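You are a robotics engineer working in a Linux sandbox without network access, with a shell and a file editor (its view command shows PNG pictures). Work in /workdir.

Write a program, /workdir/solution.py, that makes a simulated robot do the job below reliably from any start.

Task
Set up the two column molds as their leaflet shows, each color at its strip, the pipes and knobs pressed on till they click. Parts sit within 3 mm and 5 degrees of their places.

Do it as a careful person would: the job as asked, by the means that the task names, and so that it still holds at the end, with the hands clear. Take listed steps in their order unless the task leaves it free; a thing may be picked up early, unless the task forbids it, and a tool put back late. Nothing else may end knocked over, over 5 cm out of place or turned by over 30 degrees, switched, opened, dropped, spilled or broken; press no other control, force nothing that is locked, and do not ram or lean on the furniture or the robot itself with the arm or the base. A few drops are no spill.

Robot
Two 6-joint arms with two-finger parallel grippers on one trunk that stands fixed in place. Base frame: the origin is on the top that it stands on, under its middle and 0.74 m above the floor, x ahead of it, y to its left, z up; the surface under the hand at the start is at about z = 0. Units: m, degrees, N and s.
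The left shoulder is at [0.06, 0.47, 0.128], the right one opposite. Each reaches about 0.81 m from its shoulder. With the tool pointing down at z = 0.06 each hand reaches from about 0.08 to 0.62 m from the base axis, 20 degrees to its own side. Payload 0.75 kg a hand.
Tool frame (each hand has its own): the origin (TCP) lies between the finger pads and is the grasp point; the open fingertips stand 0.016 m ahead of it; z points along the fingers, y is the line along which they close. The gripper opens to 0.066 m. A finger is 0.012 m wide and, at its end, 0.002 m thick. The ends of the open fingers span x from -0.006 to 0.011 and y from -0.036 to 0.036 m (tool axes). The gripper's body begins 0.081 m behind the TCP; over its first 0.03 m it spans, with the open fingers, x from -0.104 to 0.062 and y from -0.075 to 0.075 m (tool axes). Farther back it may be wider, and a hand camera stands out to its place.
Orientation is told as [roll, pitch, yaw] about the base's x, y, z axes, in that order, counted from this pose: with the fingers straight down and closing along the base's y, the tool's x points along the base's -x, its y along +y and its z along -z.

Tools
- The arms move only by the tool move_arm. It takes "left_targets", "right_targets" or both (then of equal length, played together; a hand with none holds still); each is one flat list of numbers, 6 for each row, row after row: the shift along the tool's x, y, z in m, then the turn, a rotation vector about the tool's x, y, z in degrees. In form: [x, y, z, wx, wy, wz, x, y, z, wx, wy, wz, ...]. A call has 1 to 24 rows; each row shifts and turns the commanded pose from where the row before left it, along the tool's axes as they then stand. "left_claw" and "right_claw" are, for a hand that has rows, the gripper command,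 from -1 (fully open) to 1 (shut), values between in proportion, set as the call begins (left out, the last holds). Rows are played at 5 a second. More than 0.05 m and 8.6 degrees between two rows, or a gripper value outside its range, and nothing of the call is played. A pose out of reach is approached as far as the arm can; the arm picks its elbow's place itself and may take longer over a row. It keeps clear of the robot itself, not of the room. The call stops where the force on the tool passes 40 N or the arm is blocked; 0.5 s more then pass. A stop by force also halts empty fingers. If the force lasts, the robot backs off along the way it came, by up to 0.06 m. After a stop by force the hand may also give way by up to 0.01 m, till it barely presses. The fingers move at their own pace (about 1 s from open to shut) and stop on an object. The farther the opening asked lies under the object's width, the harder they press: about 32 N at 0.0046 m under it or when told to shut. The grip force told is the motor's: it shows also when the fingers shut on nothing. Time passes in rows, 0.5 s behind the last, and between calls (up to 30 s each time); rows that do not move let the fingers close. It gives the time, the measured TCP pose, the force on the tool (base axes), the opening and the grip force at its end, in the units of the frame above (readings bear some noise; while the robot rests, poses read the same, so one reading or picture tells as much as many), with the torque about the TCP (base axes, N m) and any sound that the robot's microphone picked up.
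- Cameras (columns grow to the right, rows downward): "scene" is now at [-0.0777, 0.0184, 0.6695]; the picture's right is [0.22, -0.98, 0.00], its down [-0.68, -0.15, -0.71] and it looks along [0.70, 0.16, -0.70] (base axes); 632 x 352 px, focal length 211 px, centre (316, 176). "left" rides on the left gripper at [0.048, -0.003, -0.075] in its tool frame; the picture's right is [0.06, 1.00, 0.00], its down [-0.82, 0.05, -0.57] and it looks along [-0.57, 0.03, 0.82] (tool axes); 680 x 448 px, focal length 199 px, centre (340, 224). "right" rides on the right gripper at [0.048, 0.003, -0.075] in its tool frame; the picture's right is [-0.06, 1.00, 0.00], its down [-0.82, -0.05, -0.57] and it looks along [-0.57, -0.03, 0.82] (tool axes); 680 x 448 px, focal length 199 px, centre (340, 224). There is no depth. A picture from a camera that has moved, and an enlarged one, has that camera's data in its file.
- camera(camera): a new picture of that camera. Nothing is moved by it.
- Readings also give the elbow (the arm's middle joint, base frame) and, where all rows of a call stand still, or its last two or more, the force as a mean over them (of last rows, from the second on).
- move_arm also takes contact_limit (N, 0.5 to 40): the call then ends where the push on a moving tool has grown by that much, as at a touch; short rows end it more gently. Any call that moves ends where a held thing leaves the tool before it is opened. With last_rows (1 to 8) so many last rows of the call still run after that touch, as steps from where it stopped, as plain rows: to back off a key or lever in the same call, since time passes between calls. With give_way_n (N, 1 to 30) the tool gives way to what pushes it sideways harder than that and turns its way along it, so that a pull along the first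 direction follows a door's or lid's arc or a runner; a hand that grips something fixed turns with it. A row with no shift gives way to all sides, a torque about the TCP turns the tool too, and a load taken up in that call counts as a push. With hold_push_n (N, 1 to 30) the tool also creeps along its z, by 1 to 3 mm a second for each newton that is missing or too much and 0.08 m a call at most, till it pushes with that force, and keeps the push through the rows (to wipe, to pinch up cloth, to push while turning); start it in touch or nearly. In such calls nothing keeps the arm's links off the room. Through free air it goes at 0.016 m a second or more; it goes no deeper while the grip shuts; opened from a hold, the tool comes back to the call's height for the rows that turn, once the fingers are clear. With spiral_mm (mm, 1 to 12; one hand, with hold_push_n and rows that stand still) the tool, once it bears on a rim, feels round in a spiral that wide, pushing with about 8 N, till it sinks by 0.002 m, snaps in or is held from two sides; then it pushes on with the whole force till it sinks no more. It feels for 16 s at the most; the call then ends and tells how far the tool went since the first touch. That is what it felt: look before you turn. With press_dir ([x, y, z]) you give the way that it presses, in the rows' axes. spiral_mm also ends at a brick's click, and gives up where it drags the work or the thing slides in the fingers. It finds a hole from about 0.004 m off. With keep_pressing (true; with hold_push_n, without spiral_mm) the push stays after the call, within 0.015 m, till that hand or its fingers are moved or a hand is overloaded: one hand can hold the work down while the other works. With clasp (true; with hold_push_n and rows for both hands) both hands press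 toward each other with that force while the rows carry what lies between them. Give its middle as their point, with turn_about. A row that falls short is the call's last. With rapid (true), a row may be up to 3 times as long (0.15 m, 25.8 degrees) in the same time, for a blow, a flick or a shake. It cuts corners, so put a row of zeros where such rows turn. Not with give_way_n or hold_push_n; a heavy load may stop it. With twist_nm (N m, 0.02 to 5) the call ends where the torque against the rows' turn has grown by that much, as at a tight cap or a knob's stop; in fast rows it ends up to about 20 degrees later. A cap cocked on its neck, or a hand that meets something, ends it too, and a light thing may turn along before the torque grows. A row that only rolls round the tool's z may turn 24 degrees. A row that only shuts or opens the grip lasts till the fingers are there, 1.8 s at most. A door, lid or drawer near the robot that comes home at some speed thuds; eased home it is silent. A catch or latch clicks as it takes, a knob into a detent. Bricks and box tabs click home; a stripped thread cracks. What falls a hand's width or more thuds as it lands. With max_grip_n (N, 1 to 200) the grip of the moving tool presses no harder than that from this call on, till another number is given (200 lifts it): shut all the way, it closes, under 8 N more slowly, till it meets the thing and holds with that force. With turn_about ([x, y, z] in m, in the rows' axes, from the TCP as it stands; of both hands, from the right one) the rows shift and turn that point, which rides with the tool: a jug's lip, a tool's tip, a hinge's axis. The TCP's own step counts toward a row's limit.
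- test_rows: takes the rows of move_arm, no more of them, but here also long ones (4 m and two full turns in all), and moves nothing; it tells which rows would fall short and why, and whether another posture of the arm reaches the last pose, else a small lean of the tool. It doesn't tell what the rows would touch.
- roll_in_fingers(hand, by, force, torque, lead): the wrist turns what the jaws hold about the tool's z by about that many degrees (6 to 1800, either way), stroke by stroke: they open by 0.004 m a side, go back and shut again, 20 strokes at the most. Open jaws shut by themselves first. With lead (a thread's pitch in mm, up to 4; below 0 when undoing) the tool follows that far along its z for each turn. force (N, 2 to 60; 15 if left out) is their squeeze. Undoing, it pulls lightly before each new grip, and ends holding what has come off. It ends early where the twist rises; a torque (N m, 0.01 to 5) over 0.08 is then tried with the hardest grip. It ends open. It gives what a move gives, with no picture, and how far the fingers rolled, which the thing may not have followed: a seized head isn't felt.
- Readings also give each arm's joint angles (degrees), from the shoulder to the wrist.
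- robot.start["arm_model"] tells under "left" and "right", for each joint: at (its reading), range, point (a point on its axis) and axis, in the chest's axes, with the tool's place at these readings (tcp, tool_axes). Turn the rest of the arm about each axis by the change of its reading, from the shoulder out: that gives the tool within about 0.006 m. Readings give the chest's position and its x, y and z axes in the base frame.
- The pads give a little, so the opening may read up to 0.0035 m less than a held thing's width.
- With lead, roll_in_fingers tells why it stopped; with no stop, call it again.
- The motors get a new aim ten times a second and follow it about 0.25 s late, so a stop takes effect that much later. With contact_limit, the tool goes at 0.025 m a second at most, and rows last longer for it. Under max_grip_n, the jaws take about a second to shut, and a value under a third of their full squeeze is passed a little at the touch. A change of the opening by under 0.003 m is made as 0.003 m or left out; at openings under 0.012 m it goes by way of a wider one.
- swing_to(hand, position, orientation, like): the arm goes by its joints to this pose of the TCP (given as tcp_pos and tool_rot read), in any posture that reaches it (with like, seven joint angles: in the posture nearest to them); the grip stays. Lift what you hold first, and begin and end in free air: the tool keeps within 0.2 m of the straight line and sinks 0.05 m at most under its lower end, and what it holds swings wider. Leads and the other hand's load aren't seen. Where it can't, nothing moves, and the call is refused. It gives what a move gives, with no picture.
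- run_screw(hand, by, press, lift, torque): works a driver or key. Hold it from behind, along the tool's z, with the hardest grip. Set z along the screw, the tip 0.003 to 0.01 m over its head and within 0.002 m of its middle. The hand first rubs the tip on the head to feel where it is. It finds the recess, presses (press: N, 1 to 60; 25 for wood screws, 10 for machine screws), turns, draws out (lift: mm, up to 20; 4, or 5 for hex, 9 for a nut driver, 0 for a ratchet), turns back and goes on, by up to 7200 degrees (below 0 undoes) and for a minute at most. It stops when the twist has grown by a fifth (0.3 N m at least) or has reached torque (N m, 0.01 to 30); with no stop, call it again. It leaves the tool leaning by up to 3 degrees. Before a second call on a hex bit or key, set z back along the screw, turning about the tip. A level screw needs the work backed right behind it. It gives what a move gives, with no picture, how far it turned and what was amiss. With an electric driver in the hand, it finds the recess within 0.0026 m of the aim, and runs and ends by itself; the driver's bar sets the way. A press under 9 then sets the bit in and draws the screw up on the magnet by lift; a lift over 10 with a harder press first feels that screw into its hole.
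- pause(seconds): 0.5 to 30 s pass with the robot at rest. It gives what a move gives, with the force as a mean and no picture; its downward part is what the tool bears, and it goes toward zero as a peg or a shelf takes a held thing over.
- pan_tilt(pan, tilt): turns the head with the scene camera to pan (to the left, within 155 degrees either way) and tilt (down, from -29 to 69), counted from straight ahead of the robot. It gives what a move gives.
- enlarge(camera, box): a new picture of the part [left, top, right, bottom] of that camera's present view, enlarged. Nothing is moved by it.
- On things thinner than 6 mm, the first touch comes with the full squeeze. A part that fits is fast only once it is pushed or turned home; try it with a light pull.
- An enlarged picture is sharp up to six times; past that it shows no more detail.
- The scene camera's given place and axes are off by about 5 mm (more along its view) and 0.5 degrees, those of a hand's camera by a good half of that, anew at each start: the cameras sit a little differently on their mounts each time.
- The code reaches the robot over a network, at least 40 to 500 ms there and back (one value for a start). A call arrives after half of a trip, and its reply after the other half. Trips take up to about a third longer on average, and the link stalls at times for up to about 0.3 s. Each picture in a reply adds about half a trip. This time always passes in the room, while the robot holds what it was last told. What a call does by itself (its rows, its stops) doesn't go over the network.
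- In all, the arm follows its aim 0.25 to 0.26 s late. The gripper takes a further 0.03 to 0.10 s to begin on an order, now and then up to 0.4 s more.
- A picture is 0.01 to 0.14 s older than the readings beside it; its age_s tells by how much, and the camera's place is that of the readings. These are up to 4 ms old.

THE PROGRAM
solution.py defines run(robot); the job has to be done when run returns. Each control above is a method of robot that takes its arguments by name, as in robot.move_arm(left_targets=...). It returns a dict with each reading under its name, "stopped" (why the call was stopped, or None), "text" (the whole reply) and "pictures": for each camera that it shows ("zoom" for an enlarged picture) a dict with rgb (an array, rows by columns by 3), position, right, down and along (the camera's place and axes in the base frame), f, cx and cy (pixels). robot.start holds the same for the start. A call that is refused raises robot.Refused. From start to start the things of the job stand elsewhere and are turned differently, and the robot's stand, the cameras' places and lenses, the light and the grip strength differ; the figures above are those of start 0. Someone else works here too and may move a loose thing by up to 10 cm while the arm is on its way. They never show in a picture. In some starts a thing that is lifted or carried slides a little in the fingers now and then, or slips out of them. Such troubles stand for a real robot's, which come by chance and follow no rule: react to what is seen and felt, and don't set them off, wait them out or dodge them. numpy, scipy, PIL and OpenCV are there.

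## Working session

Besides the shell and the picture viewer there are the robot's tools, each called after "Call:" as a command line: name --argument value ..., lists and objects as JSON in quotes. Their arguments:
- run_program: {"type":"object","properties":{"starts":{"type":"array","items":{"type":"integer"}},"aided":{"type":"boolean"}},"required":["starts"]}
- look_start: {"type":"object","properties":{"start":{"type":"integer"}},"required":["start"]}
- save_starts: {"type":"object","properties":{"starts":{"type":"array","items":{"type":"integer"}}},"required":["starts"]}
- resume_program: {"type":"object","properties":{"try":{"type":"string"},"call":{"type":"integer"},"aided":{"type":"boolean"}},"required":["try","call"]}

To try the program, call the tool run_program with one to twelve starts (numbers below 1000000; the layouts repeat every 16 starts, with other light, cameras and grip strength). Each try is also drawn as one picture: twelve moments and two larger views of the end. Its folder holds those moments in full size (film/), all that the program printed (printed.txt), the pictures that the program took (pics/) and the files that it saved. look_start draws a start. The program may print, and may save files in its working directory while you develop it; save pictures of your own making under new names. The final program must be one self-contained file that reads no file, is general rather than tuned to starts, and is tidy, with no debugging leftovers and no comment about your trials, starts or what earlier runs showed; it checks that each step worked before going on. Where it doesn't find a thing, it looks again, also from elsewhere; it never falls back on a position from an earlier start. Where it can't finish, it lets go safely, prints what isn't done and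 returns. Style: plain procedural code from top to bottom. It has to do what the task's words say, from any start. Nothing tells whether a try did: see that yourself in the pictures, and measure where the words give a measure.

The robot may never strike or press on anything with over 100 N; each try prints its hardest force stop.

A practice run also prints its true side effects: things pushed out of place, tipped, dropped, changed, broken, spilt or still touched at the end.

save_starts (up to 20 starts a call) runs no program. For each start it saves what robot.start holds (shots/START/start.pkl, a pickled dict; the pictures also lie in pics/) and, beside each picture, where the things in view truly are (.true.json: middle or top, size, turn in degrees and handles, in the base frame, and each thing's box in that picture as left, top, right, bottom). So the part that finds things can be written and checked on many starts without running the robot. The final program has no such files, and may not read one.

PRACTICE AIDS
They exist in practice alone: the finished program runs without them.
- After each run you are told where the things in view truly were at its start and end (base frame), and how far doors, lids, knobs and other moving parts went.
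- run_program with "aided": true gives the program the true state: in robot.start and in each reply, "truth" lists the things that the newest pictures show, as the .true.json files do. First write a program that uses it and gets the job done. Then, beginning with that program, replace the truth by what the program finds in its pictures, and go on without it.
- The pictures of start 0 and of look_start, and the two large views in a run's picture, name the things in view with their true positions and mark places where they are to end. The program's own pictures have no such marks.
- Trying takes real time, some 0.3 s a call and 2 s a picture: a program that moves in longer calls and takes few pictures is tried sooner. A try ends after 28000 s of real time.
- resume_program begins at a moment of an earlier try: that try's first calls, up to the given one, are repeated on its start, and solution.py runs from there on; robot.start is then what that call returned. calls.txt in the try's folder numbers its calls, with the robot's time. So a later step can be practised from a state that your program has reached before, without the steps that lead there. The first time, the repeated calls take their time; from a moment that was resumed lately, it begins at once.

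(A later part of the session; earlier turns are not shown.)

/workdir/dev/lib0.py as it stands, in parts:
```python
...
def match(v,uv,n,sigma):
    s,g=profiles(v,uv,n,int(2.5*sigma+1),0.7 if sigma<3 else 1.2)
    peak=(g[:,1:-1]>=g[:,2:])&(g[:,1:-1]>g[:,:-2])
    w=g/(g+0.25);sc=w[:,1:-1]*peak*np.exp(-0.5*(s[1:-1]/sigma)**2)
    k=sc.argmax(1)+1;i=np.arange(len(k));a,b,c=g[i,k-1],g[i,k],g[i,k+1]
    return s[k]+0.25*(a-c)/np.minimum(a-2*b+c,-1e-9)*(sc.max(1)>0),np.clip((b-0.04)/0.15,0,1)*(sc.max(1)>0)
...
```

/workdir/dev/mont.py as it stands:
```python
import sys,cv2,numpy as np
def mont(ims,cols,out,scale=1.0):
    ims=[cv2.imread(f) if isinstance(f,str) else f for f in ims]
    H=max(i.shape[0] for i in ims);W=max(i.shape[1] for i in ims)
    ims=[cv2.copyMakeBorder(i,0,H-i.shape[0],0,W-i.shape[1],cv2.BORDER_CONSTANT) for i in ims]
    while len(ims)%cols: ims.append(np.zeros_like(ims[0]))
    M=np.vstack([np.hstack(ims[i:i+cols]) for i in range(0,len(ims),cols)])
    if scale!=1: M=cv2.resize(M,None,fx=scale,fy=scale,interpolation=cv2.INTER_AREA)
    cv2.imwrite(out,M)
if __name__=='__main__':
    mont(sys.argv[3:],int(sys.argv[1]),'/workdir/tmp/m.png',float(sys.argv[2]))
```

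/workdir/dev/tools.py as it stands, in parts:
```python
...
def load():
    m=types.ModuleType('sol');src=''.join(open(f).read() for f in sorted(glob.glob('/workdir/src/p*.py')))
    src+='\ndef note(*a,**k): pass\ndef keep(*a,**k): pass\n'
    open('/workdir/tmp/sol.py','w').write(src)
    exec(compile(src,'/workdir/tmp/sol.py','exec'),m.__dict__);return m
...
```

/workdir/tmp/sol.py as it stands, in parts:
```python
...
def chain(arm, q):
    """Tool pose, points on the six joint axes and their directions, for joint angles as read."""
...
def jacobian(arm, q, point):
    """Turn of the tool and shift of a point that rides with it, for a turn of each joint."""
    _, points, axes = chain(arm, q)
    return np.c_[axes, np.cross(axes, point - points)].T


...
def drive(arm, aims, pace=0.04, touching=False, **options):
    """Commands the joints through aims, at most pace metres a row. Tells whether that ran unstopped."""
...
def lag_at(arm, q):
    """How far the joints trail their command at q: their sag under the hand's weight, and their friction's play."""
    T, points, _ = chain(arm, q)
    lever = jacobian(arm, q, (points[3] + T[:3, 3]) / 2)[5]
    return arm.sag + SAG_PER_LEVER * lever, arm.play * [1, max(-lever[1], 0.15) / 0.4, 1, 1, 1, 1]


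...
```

View /workdir/tmp/m.png

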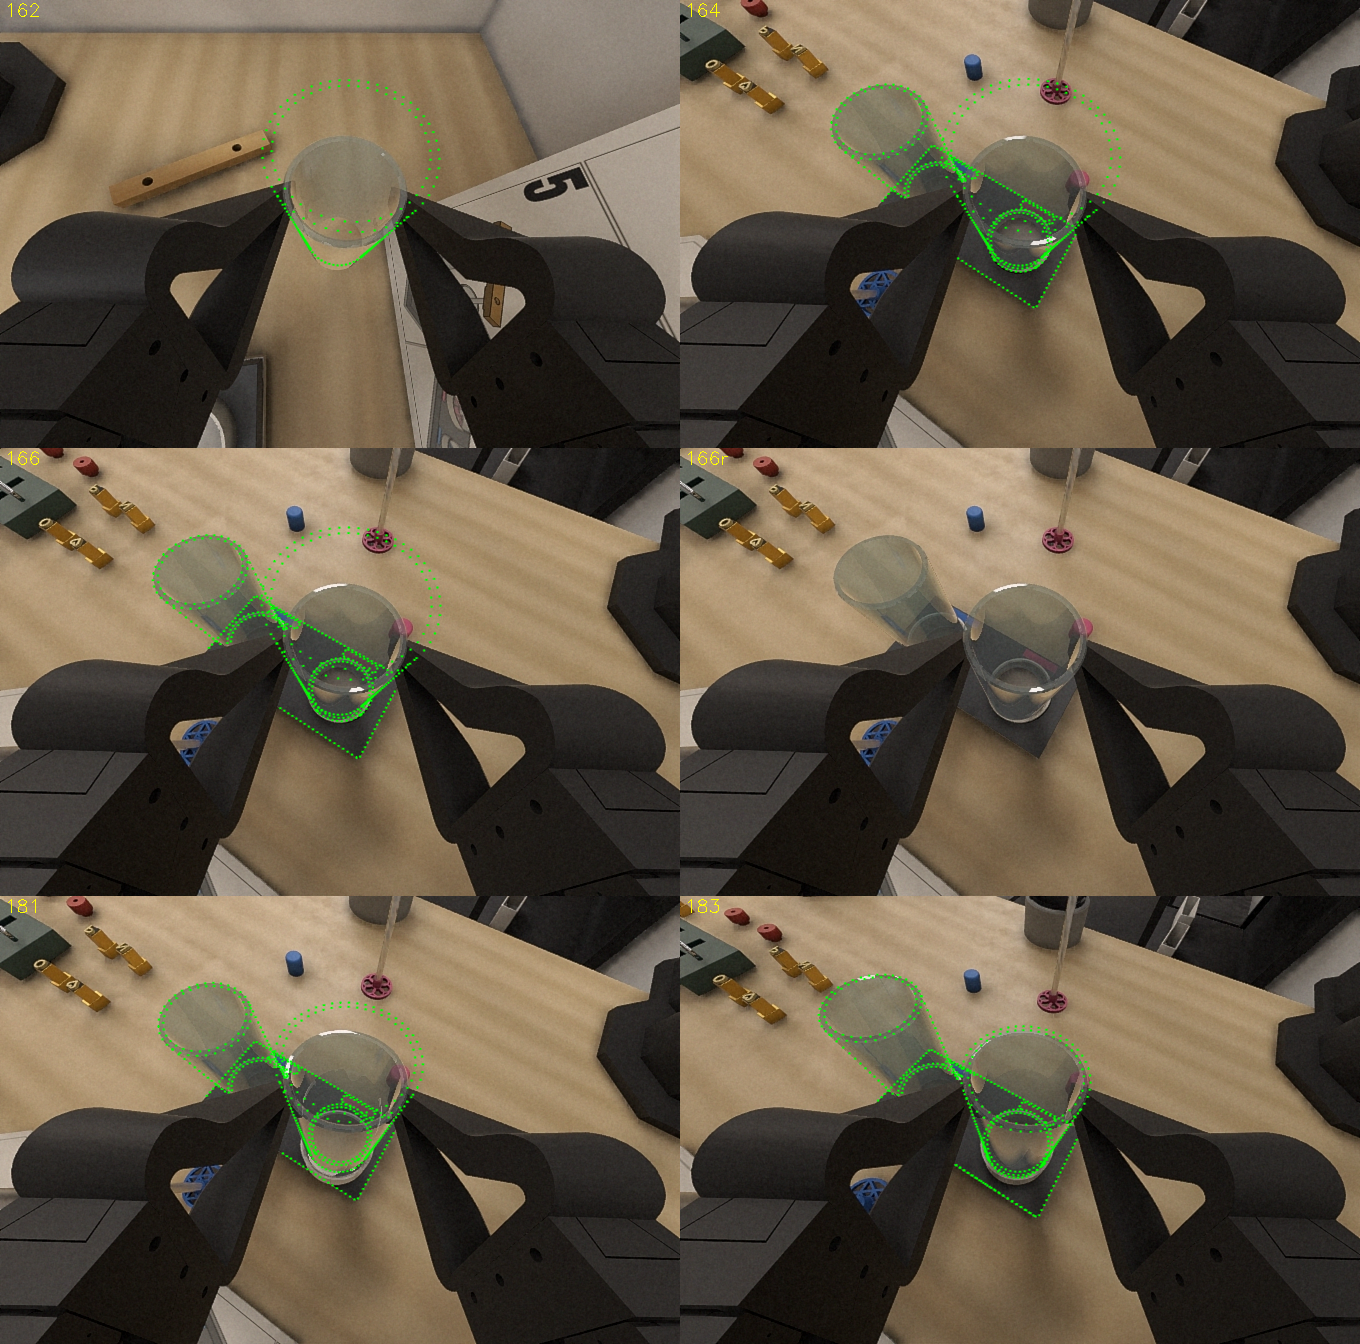

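```bash
cd /workdir; cat > tmp/st.py <<'E'
import json,glob,re,sys,numpy as np
sys.path.insert(0,'dev');from tools import load
s=load();D=np.pi/180
arms={k:s.Record(side=k,sign=g,shoulder=s.SHOULDER*[1,-g,1]) for k,g in(('left',-1),('right',1))}
rows=[]
for f in sorted(glob.glob('runs/03[124]_*/drive.jsonl')+glob.glob('runs/040*/drive.jsonl')):
    for l in open(f):
        d=json.loads(l)
        if d['touching'] or d['stopped']: continue
        if ('147' in f and d['call']>166) or '137' in f: continue
        a=arms[d['side']];a.sag=np.array(d['sag'])*D;a.play=np.array(d['play'])*D
        q=np.array(d['q'])*D;sag,play=s.lag_at(a,q);ex=np.array(d['aim'])*D-q-sag
        over=np.sign(ex)*np.maximum(np.abs(ex)-play,0)
        T=s.chain(a,q)[0];J=s.jacobian(a,q,T[:3,3])
        rows.append((f.split('/')[1],d['call'],d['by'],over/D,a.sag/D,(J@over)[3:]*1000,d['force'],d['held']))
ov=np.array([r[3] for r in rows]);sg=np.array([r[4] for r in rows]);sh=np.array([r[5] for r in rows]);F=np.array([r[6] for r in rows])
np.set_printoptions(precision=2,suppress=True,linewidth=160)
print(len(rows));
for p in(50,99,99.9,100): print(p,np.percentile(abs(ov),p,0),np.percentile(abs(sg),p,0),np.percentile(abs(sh),p,0),np.percentile(abs(F),p,0))
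for i in np.argsort(-np.linalg.norm(sh,axis=1))[:25]: print(rows[i][:3],ov[i],sg[i],sh[i],F[i],rows[i][7])
print()
fine=[i for i,r in enumerate(rows) if r[2] in('glide','steer')]
for i in sorted(fine,key=lambda i:sh[i][2])[:14]: print(rows[i][:3],ov[i],sg[i],sh[i],F[i],rows[i][7])
sup={}
for f in sorted(glob.glob('runs/03[124]_*/log.txt')+glob.glob('runs/040*/log.txt')):
    for l in open(f):
        m=re.match(r'(\d+) in hand (\w+) \[.*\] \[.*\] \((.*)\)',l)
        if m: sup.setdefault(m[2],[]).append((max(map(float,m[3].split()[:2])),f.split('/')[1],m[1]))
for k,v in sup.items(): print(k,len(v),np.percentile([x[0] for x in v],[0,1,5,25,50]),sorted(v)[:8])
E
python3 tmp/st.py; grep -n "def edge_scores" -A22 src/p3_edges.py; grep -n "def map_surroundings" -B22 -A40 src/p4_find.py
```

```text
6986
50 [0.   0.   0.03 0.   0.04 0.04] [0.09 0.13 0.23 0.09 0.17 0.12] [0.3  0.35 0.64] [1.2 1.1 1.7]
99 [0.49 0.62 1.11 0.56 0.73 0.73] [0.61 0.86 1.41 0.49 0.92 0.66] [2.24 2.46 4.83] [6.6 9.2 4.5]
99.9 [0.82 1.02 1.82 0.97 1.19 1.2 ] [0.79 1.08 1.89 0.73 1.17 1.15] [3.5  3.85 9.  ] [ 7.8  11.4  13.22]
100 [1.1  1.47 3.33 1.37 1.44 1.47] [0.84 1.2  2.19 0.93 1.27 1.27] [ 5.39  4.48 14.51] [ 9.2 12.9 20.5]
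('034_start112', 344, 'glide') [ 0.   -0.18  3.33 -0.07 -1.44 -0.55] [-0.03 -0.34  1.09 -0.21 -0.9  -0.1 ] [ -0.17  -0.12 -14.51] [-5.5  5.3 -3.3] None
('040_start147', 165, 'glide') [ 0.07  1.11  0.41 -1.37 -0.91 -0.22] [-0.2   0.35 -0.35 -0.1  -0.02  0.01] [  1.12   2.64 -13.94] [ 0.6  1.5 20.5] pipe
('034_start125', 315, 'travel') [-0.   -0.08  2.65  0.17 -0.82 -0.  ] [ 0.4   0.15 -0.11 -0.25 -0.29  0.34] [ -1.48   1.09 -12.91] [ 1.2 -2.6  1.9] knob
('040_start132', 426, 'travel') [ 0.   -0.    2.39 -0.23 -0.67  0.  ] [-0.1  -0.01  0.53  0.39 -0.65 -0.14] [ -0.31   1.77 -11.94] [-0.7  0.2  1.9] knob
('040_start136', 185, 'travel') [-0.   -0.    1.88  0.06 -0.91 -0.52] [ 0.1  -0.01  0.12 -0.05  0.05  0.2 ] [  0.39  -0.5  -11.51] [1.5 3.7 2. ] None
('031_start104', 289, 'travel') [ 0.22  0.    1.64  0.   -0.85 -0.  ] [-0.46 -0.14  0.09 -0.14  0.27 -0.31] [-2.68 -1.2  -9.99] [0.2 0.6 1.2] None
('034_start133', 74, 'steer') [ 0.13 -0.    1.75 -0.13 -1.33  0.13] [ 0.08 -0.18  0.14 -0.04 -0.15 -0.01] [-1.41  0.94 -9.42] [0.  2.6 1.3] None
('040_start142', 332, 'glide') [ 0.    0.    1.65 -0.09 -1.12  0.04] [-0.2  -0.63  0.82  0.08 -0.38 -0.21] [-1.49  2.31 -8.99] [ 0.9 -1.4  1.6] bar
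('040_start143', 146, 'glide') [ 0.09  0.    1.51 -0.34 -0.71  0.73] [-0.13 -0.14  0.12 -0.01 -0.01 -0.05] [-1.9   1.63 -8.95] [-0.1  1.2  0.8] None
('040_start142', 61, 'glide') [-0.   -0.   -1.7  -0.    0.75 -0.06] [-0.02  0.08 -0.45 -0.01  0.34 -0.18] [2.08 2.42 8.24] [ 1.   1.2 -2.4] None
('034_start112', 330, 'travel') [-0.   -0.    1.74  0.   -0.52 -0.53] [-0.   -0.08  0.79 -0.25 -0.78  0.31] [-0.64  0.55 -8.61] [ 2.  -2.   2.3] knob
('040_start143', 149, 'steer') [ 0.11 -0.    1.19 -0.14 -0.09  0.35] [-0.07 -0.41  0.72 -0.17 -0.36  0.28] [-2.23  2.44 -7.77] [ 0.5 -2.8  0.8] None
('031_start104', 326, 'steer') [ 0.53  0.54  0.22  0.52 -0.    0.  ] [ 0.05 -0.03  0.89  0.73 -0.19 -0.07] [-3.92 -4.02 -6.  ] [ 0.   5.2 13.2] screen
('040_start143', 140, 'travel') [-0.   -0.    1.49 -0.35 -1.18  0.  ] [-0.09  0.03 -0.38  0.02  0.39  0.23] [-0.54  0.42 -8.14] [-4.4 10.1 -1.4] None
('031_start100', 294, 'glide') [-0.    0.   -1.49  0.    0.67  0.  ] [ 0.24  0.09 -0.06 -0.1   0.25 -0.11] [ 1.64 -1.52  7.48] [-2.9  2.3 -2.3] bar
('034_start133', 110, 'glide') [ 0.03  0.    1.33 -0.32 -0.59  0.59] [ 0.06 -0.26  0.53 -0.11 -0.41  0.05] [-0.8   2.81 -7.16] [ 0.9 -0.3  2.5] None
('034_start118', 435, 'glide') [-0.   -0.    1.22  0.15 -0.6  -0.28] [ 0.1   0.82 -1.32  0.25  0.85 -0.23] [-2.17  4.48 -5.75] [ 0.8 -0.3  2.1] None
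('034_start124', 45, 'glide') [-0.    0.   -1.4   0.    0.88 -0.  ] [ 0.09 -0.13  0.04  0.04 -0.03  0.12] [ 0.25 -1.79  7.31] [-0.4  3.8 -3.5] cup
('031_start104', 325, 'steer') [0.38 0.59 0.21 0.42 0.05 0.05] [-0.07 -0.21  0.82  0.55 -0.21 -0.09] [-2.93 -3.09 -6.18] [ 1.3  1.2 11.5] screen
('031_start104', 324, 'steer') [ 0.33  0.47  0.32  0.49 -0.    0.13] [-0.17 -0.35  0.73  0.32 -0.14 -0.12] [-2.98 -2.61 -5.9 ] [-1.   3.1  9. ] screen
('034_start112', 39, 'glide') [ 0.    0.    1.29 -0.18 -0.9   0.21] [-0.04 -0.07  0.15  0.05 -0.07 -0.05] [-0.11  2.39 -6.67] [ 0.  -0.7  2.7] None
('031_start104', 328, 'steer') [-0.28 -0.6   0.   -0.65 -0.05  0.  ] [ 0.01 -0.13  1.02  0.93 -0.31 -0.15] [2.84 3.17 5.62] [ 4.3 -7.3  1.7] screen
('031_start100', 44, 'glide') [ 0.    0.   -1.34  0.    0.9   0.  ] [ 0.02 -0.18  0.17  0.02 -0.22 -0.02] [ 0.36 -0.94  6.9 ] [-2.3  5.6 -1.8] cup
('034_start134', 228, 'travel') [ 0.06  0.    1.11 -0.03 -0.32  0.02] [-0.18 -0.53  0.64 -0.18 -0.38 -0.25] [-1.15  0.92 -6.81] [-4.5  7.8 -3.4] None
('031_start104', 212, 'glide') [ 0.21  0.33  0.59  0.43 -0.74  0.34] [-0.35  0.09 -0.32 -0.09  0.27 -0.17] [-2.59 -2.15 -6.08] [-0.5  2.9  9.2] pipe

('034_start112', 344, 'glide') [ 0.   -0.18  3.33 -0.07 -1.44 -0.55] [-0.03 -0.34  1.09 -0.21 -0.9  -0.1 ] [ -0.17  -0.12 -14.51] [-5.5  5.3 -3.3] None
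('040_start147', 165, 'glide') [ 0.07  1.11  0.41 -1.37 -0.91 -0.22] [-0.2   0.35 -0.35 -0.1  -0.02  0.01] [  1.12   2.64 -13.94] [ 0.6  1.5 20.5] pipe
('034_start133', 74, 'steer') [ 0.13 -0.    1.75 -0.13 -1.33  0.13] [ 0.08 -0.18  0.14 -0.04 -0.15 -0.01] [-1.41  0.94 -9.42] [0.  2.6 1.3] None
('040_start142', 332, 'glide') [ 0.    0.    1.65 -0.09 -1.12  0.04] [-0.2  -0.63  0.82  0.08 -0.38 -0.21] [-1.49  2.31 -8.99] [ 0.9 -1.4  1.6] bar
('040_start143', 146, 'glide') [ 0.09  0.    1.51 -0.34 -0.71  0.73] [-0.13 -0.14  0.12 -0.01 -0.01 -0.05] [-1.9   1.63 -8.95] [-0.1  1.2  0.8] None
('040_start143', 149, 'steer') [ 0.11 -0.    1.19 -0.14 -0.09  0.35] [-0.07 -0.41  0.72 -0.17 -0.36  0.28] [-2.23  2.44 -7.77] [ 0.5 -2.8  0.8] None
('034_start133', 110, 'glide') [ 0.03  0.    1.33 -0.32 -0.59  0.59] [ 0.06 -0.26  0.53 -0.11 -0.41  0.05] [-0.8   2.81 -7.16] [ 0.9 -0.3  2.5] None
('034_start112', 39, 'glide') [ 0.    0.    1.29 -0.18 -0.9   0.21] [-0.04 -0.07  0.15  0.05 -0.07 -0.05] [-0.11  2.39 -6.67] [ 0.  -0.7  2.7] None
('034_start134', 236, 'steer') [ 0.    0.6  -0.    0.    0.11  0.  ] [-0.11 -0.83  1.4  -0.35 -0.71  0.  ] [-0.14  0.22 -6.5 ] [0.1 0.2 2.3] None
('031_start104', 323, 'steer') [-0.    0.73  0.16  0.14  0.06  0.09] [-0.23 -0.57  0.68  0.17 -0.16 -0.15] [ 0.04 -0.91 -6.43] [-1.3  2.4  6.8] screen
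('031_start104', 325, 'steer') [0.38 0.59 0.21 0.42 0.05 0.05] [-0.07 -0.21  0.82  0.55 -0.21 -0.09] [-2.93 -3.09 -6.18] [ 1.3  1.2 11.5] screen
('040_start132', 364, 'glide') [ 0.    0.82 -0.22 -0.22  0.07  0.29] [-0.17 -0.86  1.54  0.19 -1.   -0.05] [ 0.57  0.65 -6.11] [ 0.  -1.3  2. ] bar
('031_start104', 212, 'glide') [ 0.21  0.33  0.59  0.43 -0.74  0.34] [-0.35  0.09 -0.32 -0.09  0.27 -0.17] [-2.59 -2.15 -6.08] [-0.5  2.9  9.2] pipe
('031_start104', 326, 'steer') [ 0.53  0.54  0.22  0.52 -0.    0.  ] [ 0.05 -0.03  0.89  0.73 -0.19 -0.07] [-3.92 -4.02 -6.  ] [ 0.   5.2 13.2] screen
cup 392 [0.93 0.96 0.99 1.02 1.03] [(0.93, '031_start103', '91'), (0.96, '031_start101', '79'), (0.96, '031_start96', '64'), (0.96, '031_start96', '96'), (0.96, '032_start111', '95'), (0.96, '032_start121', '46'), (0.96, '032_start123', '86'), (0.96, '040_start130', '50')]
pipe 432 [0.4  0.51 0.8  0.9  0.94] [(0.402, '031_start103', '139'), (0.458, '031_start104', '172'), (0.472, '031_start104', '178'), (0.479, '031_start104', '211'), (0.5, '031_start104', '186'), (0.524, '031_start104', '188'), (0.524, '031_start104', '204'), (0.529, '031_start104', '175')]
screen 407 [0.75 0.88 0.94 1.   1.01] [(0.75, '031_start104', '333'), (0.84, '031_start104', '320'), (0.85, '031_start107', '199'), (0.88, '031_start104', '376'), (0.88, '034_start118', '292'), (0.88, '040_start138', '237'), (0.89, '031_start104', '311'), (0.9, '031_start104', '367')]
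bar 221 [0.61 0.94 0.98 1.03 1.05] [(0.606, '040_start143', '399'), (0.67, '040_start143', '408'), (0.94, '040_start142', '385'), (0.95, '040_start142', '383'), (0.96, '031_start103', '335'), (0.96, '040_start142', '311'), (0.96, '040_start142', '331'), (0.96, '040_start143', '505')]
knob 353 [0.9  0.97 1.   1.03 1.03] [(0.9, '032_start121', '389'), (0.95, '032_start108', '330'), (0.96, '032_start121', '386'), (0.96, '040_start142', '414'), (0.97, '040_start130', '356'), (0.97, '040_start130', '379'), (0.97, '040_start138', '338'), (0.97, '040_start138', '382')]
279:def edge_scores(view, body, poses, others=()):
280-    """For each of many poses near the body's own, about how many of its edge points would lie on an edge."""
281-    points, _, normals = visible_edges(view, body, [body, *others])
282-    moments = sample(view, np.dstack(gradient_moments(view)), carry(poses, points))
283-    return edge_likeness(*np.moveaxis(moments, -1, 0), *normals.T).sum(-1)
284-
285-
286-def best_shift(view, bodies, reach, others=()):
287-    """The shift in pixels that best lays the bodies' edges on the picture's, and how well it does."""
288-    moments = [np.pad(moment, reach) for moment in gradient_moments(view)]
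289-    total, count = np.zeros((2 * reach + 1, 2 * reach + 1), np.float32), 20
290-    for body in bodies:
291-        _, pixels, normals = visible_edges(view, body, [*bodies, *others])
292-        count += len(pixels)
293-        for (u, v), normal in zip(pixels.astype(int), normals):
294-            total += edge_likeness(*(moment[v:v + len(total), u:u + len(total)] for moment in moments), *normal)
295-    _, best, _, place = cv2.minMaxLoc(cv2.GaussianBlur(total, (0, 0), 1))
296-    return (np.array(place) - reach) * (best > 0), best / count
297-
298-
299-def turn_view_onto(view, bodies, turn, shift, others):
300-    """Turns a camera, which may be off by about this angle and distance, to lay the bodies' edges on the picture's."""
301-    start, trials = view.T, []
192-    return np.c_[x.ravel(), y.ravel(), np.zeros(x.size)]
193-
194-
195-def fit_on_table(view, body, others, reach, swing=0.0, give=1e-5):
196-    """Fits a body that rests within reach of its pose and is turned by up to swing. Returns the merit of that fit.
197-
198-    give is how far the camera's height may be off.
199-    """
200-    start, pivot = body.T, colour_centre(body, body.T)
201-    shifts = level_grid(reach, 1.5 * length(pivot - view.T[:3, 3]) / view.f)
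202-    trials = []
203-    for turn in [0] if looks_same_turned(body.kind, start) else np.arange(-swing, swing + 0.001, 3 * DEG):
204-        body.T = pose(pivot, spin(2, turn)) @ shifted(start, -pivot)
205-        scores = edge_scores(view, body, shifted(body.T, shifts), others)
206-        trials.append((scores.max(), shifted(body.T, shifts[scores.argmax()])))
207-    body.T = max(trials, key=lambda trial: trial[0])[1]
208-    fit([view], [body], [loose(body, [2 * give, 2 * give, 10 * DEG], [0.01, 0.01, give])], others)
209-    colouring = colour_score(view, body.kind, body.colour, body.T)
210-    merit = body.support * min(1.0, colouring / 0.7) * min(1.0, body.shown / 25)
211-    return merit * (0.7 + 0.3 * holes_agree(view, body, others) if body.kind in ("bar", "knob") else 1)
212-
213-
214:def map_surroundings(view, known):
215-    """Notes where the free table ends, at the leaflets and the wall, and what else lies on it."""
216-    wood = sample(view, colour_maps(view)["wood"], TABLE) > 0.5
217-    patches, _ = ndimage.label(ndimage.binary_opening(wood, np.ones((3, 3))))
218-    bare = np.isin(patches, np.flatnonzero(np.bincount(patches.ravel())[1:] > 300) + 1)
219-    ends = np.where(bare, TABLE[..., 0], -1).max(0)
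220-    world.backdrop = ndimage.grey_erosion(ndimage.grey_closing(ends, 41, mode="nearest"), 5)
221-    world.wall = np.median(np.where(bare, TABLE[..., 1], -1).max(1)[(GRID_X > 0.25) & (GRID_X < 0.55)])
222-    unexplained = sample(view, ~silhouettes(view, known, int(view.f / 60)), TABLE) & (before_backdrop(TABLE) > 0.01)
223-    clutter = ndimage.binary_opening(~wood & unexplained, np.ones((2, 2)))
224-    world.clutter = ndimage.distance_transform_edt(~clutter) * GRID_STEP
```

```bash
cd /workdir; cat >> tmp/st.py <<'E'
print()
for i in np.argsort(-F[:,2])[:22]: print(rows[i][:3],sh[i],F[i],rows[i][7])
print(np.sort(F[:,2])[:5])
E
python3 tmp/st.py | tail -24; cat dev/ed.py; cat dev/tools.py | head -30; python3 - <<'E'
import pickle,glob,numpy as np
for f in sorted(glob.glob('/workdir/shots/*/start.pkl'),key=lambda f:int(f.split('/')[-2]))[:16]:
    d=pickle.load(open(f,'rb'));print(f.split('/')[-2],d['left_joint angles'],d['right_joint angles'])
print([j['range'] for j in d['arm_model']['right']['joints']] if 'joints' in d['arm_model']['right'] else d['arm_model']['right'])
E
```

```text
('040_start147', 165, 'glide') [  1.12   2.64 -13.94] [ 0.6  1.5 20.5] pipe
('034_start135', 305, 'steer') [-0.15  0.16 -3.54] [-1.3  1.4 18.9] screen
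('034_start135', 307, 'steer') [ 0.03  0.71 -3.11] [-3.6  2.6 17.6] screen
('034_start135', 308, 'steer') [ 0.03  0.71 -3.12] [-4.1  3.7 17.4] screen
('034_start135', 306, 'steer') [-1.04  1.45 -3.  ] [-4.1  3.5 17.3] screen
('034_start135', 304, 'steer') [-0.06  0.06 -3.5 ] [-4.5  4.1 16.4] screen
('034_start135', 303, 'steer') [-0.06  0.06 -3.44] [-3.1  3.2 14.6] screen
('031_start104', 326, 'steer') [-3.92 -4.02 -6.  ] [ 0.   5.2 13.2] screen
('034_start135', 301, 'steer') [-0.35  0.36 -3.39] [-1.7  0.7 12.6] screen
('034_start135', 302, 'steer') [-0.13  0.13 -3.35] [-1.6  2.8 12.2] screen
('031_start104', 325, 'steer') [-2.93 -3.09 -6.18] [ 1.3  1.2 11.5] screen
('034_start135', 300, 'steer') [-0.35  0.36 -3.39] [-0.8  0.1 10.6] screen
('034_start135', 299, 'steer') [-0.35  0.36 -3.36] [-1.8  2.5  9.6] screen
('031_start104', 212, 'glide') [-2.59 -2.15 -6.08] [-0.5  2.9  9.2] pipe
('031_start104', 324, 'steer') [-2.98 -2.61 -5.9 ] [-1.   3.1  9. ] screen
('034_start135', 298, 'steer') [-0.49  0.51 -3.48] [-0.9  1.4  8.5] screen
('031_start97', 264, 'steer') [-0. -0.  0.] [ 3.  -1.6  8.4] screen
('031_start104', 383, 'steer') [-0.01  0.01 -0.02] [ 1.5 -1.2  8.3] screen
('032_start110', 280, 'steer') [ 0.02  1.26 -0.34] [ 1.8 -2.3  8.2] screen
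('031_start104', 382, 'steer') [ 0.45 -0.49 -0.27] [-1.7  0.   7.1] screen
('031_start104', 323, 'steer') [ 0.04 -0.91 -6.43] [-1.3  2.4  6.8] screen
('031_start97', 263, 'steer') [ 0. -0. -0.] [-0.3 -0.1  6.6] screen
[-5.3 -5.3 -5.2 -5.1 -5.1]
import glob
def sub(a,b,n=1):
    fs=[f for f in glob.glob('/workdir/src/p*.py') if a in open(f).read()]
    assert len(fs)==1,(fs,a)
    s=open(fs[0]).read(); assert n!=1 or s.count(a)==1,('many',a); open(fs[0],'w').write(s.replace(a,b))
def func(name,new):
    """replace top-level function"""
    import re
    for f in glob.glob('/workdir/src/p*.py'):
        s=open(f).read();m=re.search(r'^def %s\(.*?(?=^\n\n(?:def |@|# -)|\Z)'%name,s,re.S|re.M)
        if m:
            new=new.strip('\n')+'\n' if new.strip() else ''
            a,b=m.span()
            if not new: a-=2
            open(f,'w').write(s[:a]+new+s[b:]);return
    raise Exception(name)
import sys,pickle,glob,cv2,numpy as np,types
sys.path.insert(0,'/workdir/dev')
from mont import mont
np.set_printoptions(precision=3,suppress=True,linewidth=200)
def load():
    m=types.ModuleType('sol');src=''.join(open(f).read() for f in sorted(glob.glob('/workdir/src/p*.py')))
    src+='\ndef note(*a,**k): pass\ndef keep(*a,**k): pass\n'
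    open('/workdir/tmp/sol.py','w').write(src)
    exec(compile(src,'/workdir/tmp/sol.py','exec'),m.__dict__);return m
def draw(s,v,bodies,others=(),k=1,crop=False,mask=False):
    im=cv2.resize(np.ascontiguousarray(v.rgb[:,:,::-1]),None,fx=k,fy=k,interpolation=cv2.INTER_CUBIC)
    U=[]
    for b in bodies:
        L,uv,n=s.visible_edges(v,b,[*bodies,*others]);U.append(uv)
        for u in uv: cv2.circle(im,tuple(map(int,((u*k-0.5)*16))),9,(0,255,0),-1,cv2.LINE_AA,4)
    if crop and len(np.vstack(U)):
        U=np.vstack(U)*k;a=np.maximum(U.min(0)-20,0).astype(int);b=(U.max(0)+20).astype(int);im=im[a[1]:b[1],a[0]:b[0]]
    return im
def shape_fit(s,groups,free,names,sigmas=(3,2,1.5,1,1,1,1)):
    """groups: list of (view,bodies,others)"""
    slot={id(f.thing):6*i for i,f in enumerate(free)};N0=6*len(free);N=N0+len(names)
    for sigma in sigmas:
        A=np.zeros((N,N));y=np.zeros(N);A[range(N0,N),range(N0,N)]=[1/(0.1 if 'ENING' in n else 0.002)**2 for n in names];rs=[]
        for f in free:
            k=slot[id(f.thing)];A[k:k+6,k:k+6]+=f.weight;y[k:k+6]-=f.weight@s.twist_between(f.start,f.thing.T)
        for v,bodies,others in groups:
            cam=getattr(v,'cam',v);v.T=cam.T
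            for b in bodies:
                L,uv,n=s.visible_edges(v,b,[*bodies,*others])
                if len(L)<5: continue
0 [38.8, 0.0, 0.0, 83.2, 0.1, 97.6, 38.6] [63.5, 36.8, 0.0, 37.6, 0.1, 106.6, 63.3]
1 [36.7, -8.4, 0.0, 83.4, -0.1, 105.8, 36.6] [0.1, -3.7, 0.0, 99.1, -0.1, 85.4, -0.2]
2 [38.3, -1.0, 0.0, 79.8, 0.0, 102.0, 38.2] [55.7, 38.1, 0.0, 35.4, 0.1, 107.6, 55.5]
3 [36.6, -10.8, 0.0, 93.2, 0.1, 98.4, 36.4] [63.9, 39.9, 0.0, 32.1, 0.1, 109.0, 63.6]
4 [49.6, 2.5, 0.0, 83.2, 0.0, 95.2, 49.4] [55.0, 33.0, 0.0, 44.3, 0.0, 103.7, 54.7]
5 [41.1, 8.8, 0.0, 81.4, 0.0, 90.7, 40.8] [54.8, 31.3, 0.0, 47.1, 0.1, 102.5, 54.5]
6 [32.2, -7.6, 0.0, 94.5, -0.1, 93.9, 32.0] [64.2, 44.0, 0.0, 24.3, 0.1, 112.5, 63.9]
7 [11.0, -14.8, 0.0, 94.1, -0.1, 101.4, 10.9] [64.3, 44.1, 0.0, 24.3, 0.1, 112.5, 64.0]
8 [18.4, -20.2, 0.0, 91.5, 0.0, 109.4, 18.4] [0.0, -3.8, 0.0, 99.2, -0.1, 85.5, -0.2]
9 [29.1, -7.2, 0.0, 93.6, -0.1, 94.5, 28.9] [64.3, 45.6, 0.0, 21.5, 0.1, 113.9, 64.1]
10 [38.3, -2.2, 0.0, 84.9, -0.1, 98.1, 38.1] [54.0, 26.6, 0.0, 55.0, 0.0, 99.3, 53.7]
11 [34.6, 1.5, 0.0, 90.7, -0.1, 88.7, 34.4] [54.3, 29.0, 0.0, 51.1, 0.1, 100.9, 54.0]
12 [48.9, -3.8, 0.0, 75.5, 0.0, 109.2, 48.8] [56.4, 45.1, 0.0, 22.4, 0.0, 113.6, 56.2]
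13 [23.5, -13.9, 0.0, 102.3, 0.1, 92.4, 23.4] [0.1, -3.8, 0.0, 99.2, 0.0, 85.5, 0.1]
14 [37.3, -4.0, 0.0, 74.7, 0.0, 110.2, 37.1] [63.3, 34.9, 0.0, 41.1, 0.1, 105.1, 63.1]
15 [-0.3, -11.0, 0.0, 82.9, -0.1, 108.9, -0.5] [0.1, -3.8, 0.0, 99.2, -0.1, 85.5, -0.1]
{'at': [0.08, -3.76, 0.0, 99.21, -0.11, 85.48, -0.14], 'range': [[-175.0, 175.0], [-104.0, 70.0], [0.0, 0.0], [2.0, 178.0], [-175.0, 175.0], [-105.0, 126.0], [-175.0, 175.0]], 'point': [[0.06, -0.47, -0.048], [0.06, -0.47, 0.0], [0.06, -0.47, 0.0], [0.0998, -0.4699, 0.3033], [0.2989, -0.4697, 0.2843], [0.3984, -0.4695, 0.2748], [0.3967, -0.4697, 0.17]], 'axis': [[0.0, 0.0, 1.0], [-0.0014, 1.0, 0.0], [0.0, 0.0, 0.0], [-0.0014, 1.0, 0.0], [0.9955, 0.0013, -0.0951], [-0.0015, 1.0, -0.0019], [-0.0163, -0.0019, -0.9999]], 'slides': [False, False, False, False, False, False, False], 'tcp': [0.3952, -0.4699, 0.0751], 'tool_axes': [[-0.9999, -0.0031, 0.0155], [-0.0032, 1.0, -0.0019], [-0.0155, -0.0019, -0.9999]]}
```

```bash
cd /workdir; awk '$1>=289 && $1<=313' runs/034_start135/log.txt | cut -c1-200; echo; awk '$1>=318 && $1<=336' runs/031_start104/log.txt | cut -c1-200; grep -n "steer(" src/*.py
```

```text
289 sight [0.123 0.015 -0.021] [0.522 -0.435 0.363] ((stand 81 0.99) (pipe 62 0.81) (pipe 41 0.90) (cup 48 0.94) (cup 33 1.00))
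289 in hand screen [-0.054 -0.302 -0.005] [-0.0 0.1 -1.0] (1.02 0.78) 68 0.006
289   steer [-0.88 -0.65 -0.09] [-1.2 -0.2] 10.40
290   steer [-0.88 -0.69 0.41] [1.5 1.7] 5.04
291   steer [-0.9 -0.8 0.1] [0.73 0.53] 4.28
292   steer [-0.9 -0.9 -0.4] [-0.9 -1.6] 4.68
293   steer [-0.9 -0.9 -0.2] [0.394 -0.576] 5.75
295 in hand screen [-0.055 -0.189 -0.006] [0.04 0.32 -0.90] (1.04 0.84) 70 0.006
295 dip screen [1.2 1.0 -0.1] [0.3 -0.6 -5.6] [-1.3 1.3 -0.2]
296   glide [0.034 -0.008 -0.159] [-0.497 0.055 -0.435]
297   glide [0.544 0.291 -0.254] [-1.3 1.4 -3.2]
297 entry screen 0
297   steer [-0.191 -0.421 -0.254] [-0.7 1.4] 8.15
298   steer [-0.267 -0.298 -0.252] [-0.9 1.3] 8.19
299   steer [-0.353 -0.332 -0.238] [-0.6 0.9] 8.08
300   steer [-0.353 -0.332 -0.238] [-0.6 0.9] 8.08
301   steer [-0.325 -0.361 -0.249] [-0.6 1.0] 8.08
302   steer [-0.504 -0.480 -0.240] [0.173 0.037] 8.06
303   steer [-0.459 -0.503 -0.246] [0.147 0.426] 8.10
304   steer [-0.456 -0.500 -0.246] [0.035 0.539] 8.18
305   steer [-0.229 -0.337 0.152] [-0.9 1.9] 8.19
306   steer [-0.41 -0.66 0.06] [-0.2 1.2] 7.75
307   steer [-0.40 -0.66 0.06] [-0.2 1.3] 7.75
308   steer [-0.40 -0.66 0.06] [-0.2 1.3] 7.75
310 lowered [0.4 -1.2 -1.7] [-5.3 4.1 20.1]
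313   glide [-1.1 -1.0 0.1] [-2.2 1.6 13.5]

318 no entry screen 1 [4.6 -0.5 4.5] [-3.5 2.8 14.1]
319   glide [-0.347 0.084 0.164] [-0.4 -0.1 1.7]
320 sight [-0.018 0.044 0.064] [0.092 0.204 -0.419] ((stand 51 1.00) (pipe 7 0.71) (pipe 72 0.83) (cup 52 0.654) (cup 8 0.125))
320 in hand screen [-0.2 6.8 -0.7] [16.5 1.7 4.5] (0.81 0.84) 51 0.006
321   glide [0.190 0.207 0.337] [-0.5 0.6 -1.2]
322 sight [-0.015 0.030 -0.055] [-0.129 -0.078 0.405] ((stand 63 0.94) (pipe 12 0.667) (pipe 69 0.88) (cup 52 0.673) (cup 0 0.00))
322 in hand screen [0.1 -4.6 0.3] [-6.5 -0.7 -11.1] (0.76 0.93) 43 0.006
322   steer [1.3 -4.4 0.6] [7.8 8.1] 16.83
323   steer [0.4 -3.1 -1.0] [-2.3 -0.1] 15.01
324   steer [-0.7 -2.1 -1.6] [-5.4 -3.4] 14.15
325   steer [-1.1 -1.3 -1.8] [-6.0 -3.1] 13.95
326   steer [-1.4 -0.8 -2.4] [-6.0 -4.4] 13.48
327   steer [-1.1 -1.2 -1.4] [4.7 3.5] 0.99
328   steer [-0.6 -1.5 -1.9] [5.3 3.1] -0.94
329   steer [-0.2 -1.3 -2.1] [2.3 1.7] 1.24
330   steer [-0.2 -1.5 -2.2] [2.5 1.0] 1.29
331   steer [-0.1 -1.5 -2.1] [1.2 0.3] 4.02
333 in hand screen [0.09 -0.80 0.26] [-1.5 -0.3 -1.1] (0.75 0.604) 48 0.006
333 entry screen 2 [0.0 2.5 1.8] [-3.0 -1.8 -4.5] [-0.4 -0.4 3.7]
335   glide [0.313 -0.381 0.118] [4.3 4.1 -0.2]
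335   steer [-0.29 -0.71 0.12] [5.5 4.2] 5.16
336   steer [-0.01 -0.81 -0.34] [4.5 3.3] 4.21
src/p7_handle.py:21:def steer(arm, offset, goal, gap, tolerance, turn_tolerance=3 * DEG):
src/p7_handle.py:151:    steer(arm, pose(), grasp(0.022), 0.002, 0.0015, 1.5 * DEG)
src/p7_handle.py:154:    steer(arm, pose(), grasp(0), 0, 0.0012, 1.5 * DEG)
src/p7_handle.py:205:    steer(arm, arm.in_hand, goal, 0.005, 0.004)
src/p7_handle.py:332:        steer(arm, arm.in_hand, entry, gap + 0.001, 0.0006, (0.4 if kind == "bar" else 5) * DEG)
src/p7_handle.py:368:        steer(arm, arm.in_hand, final, 0.004, 0.0006)
```

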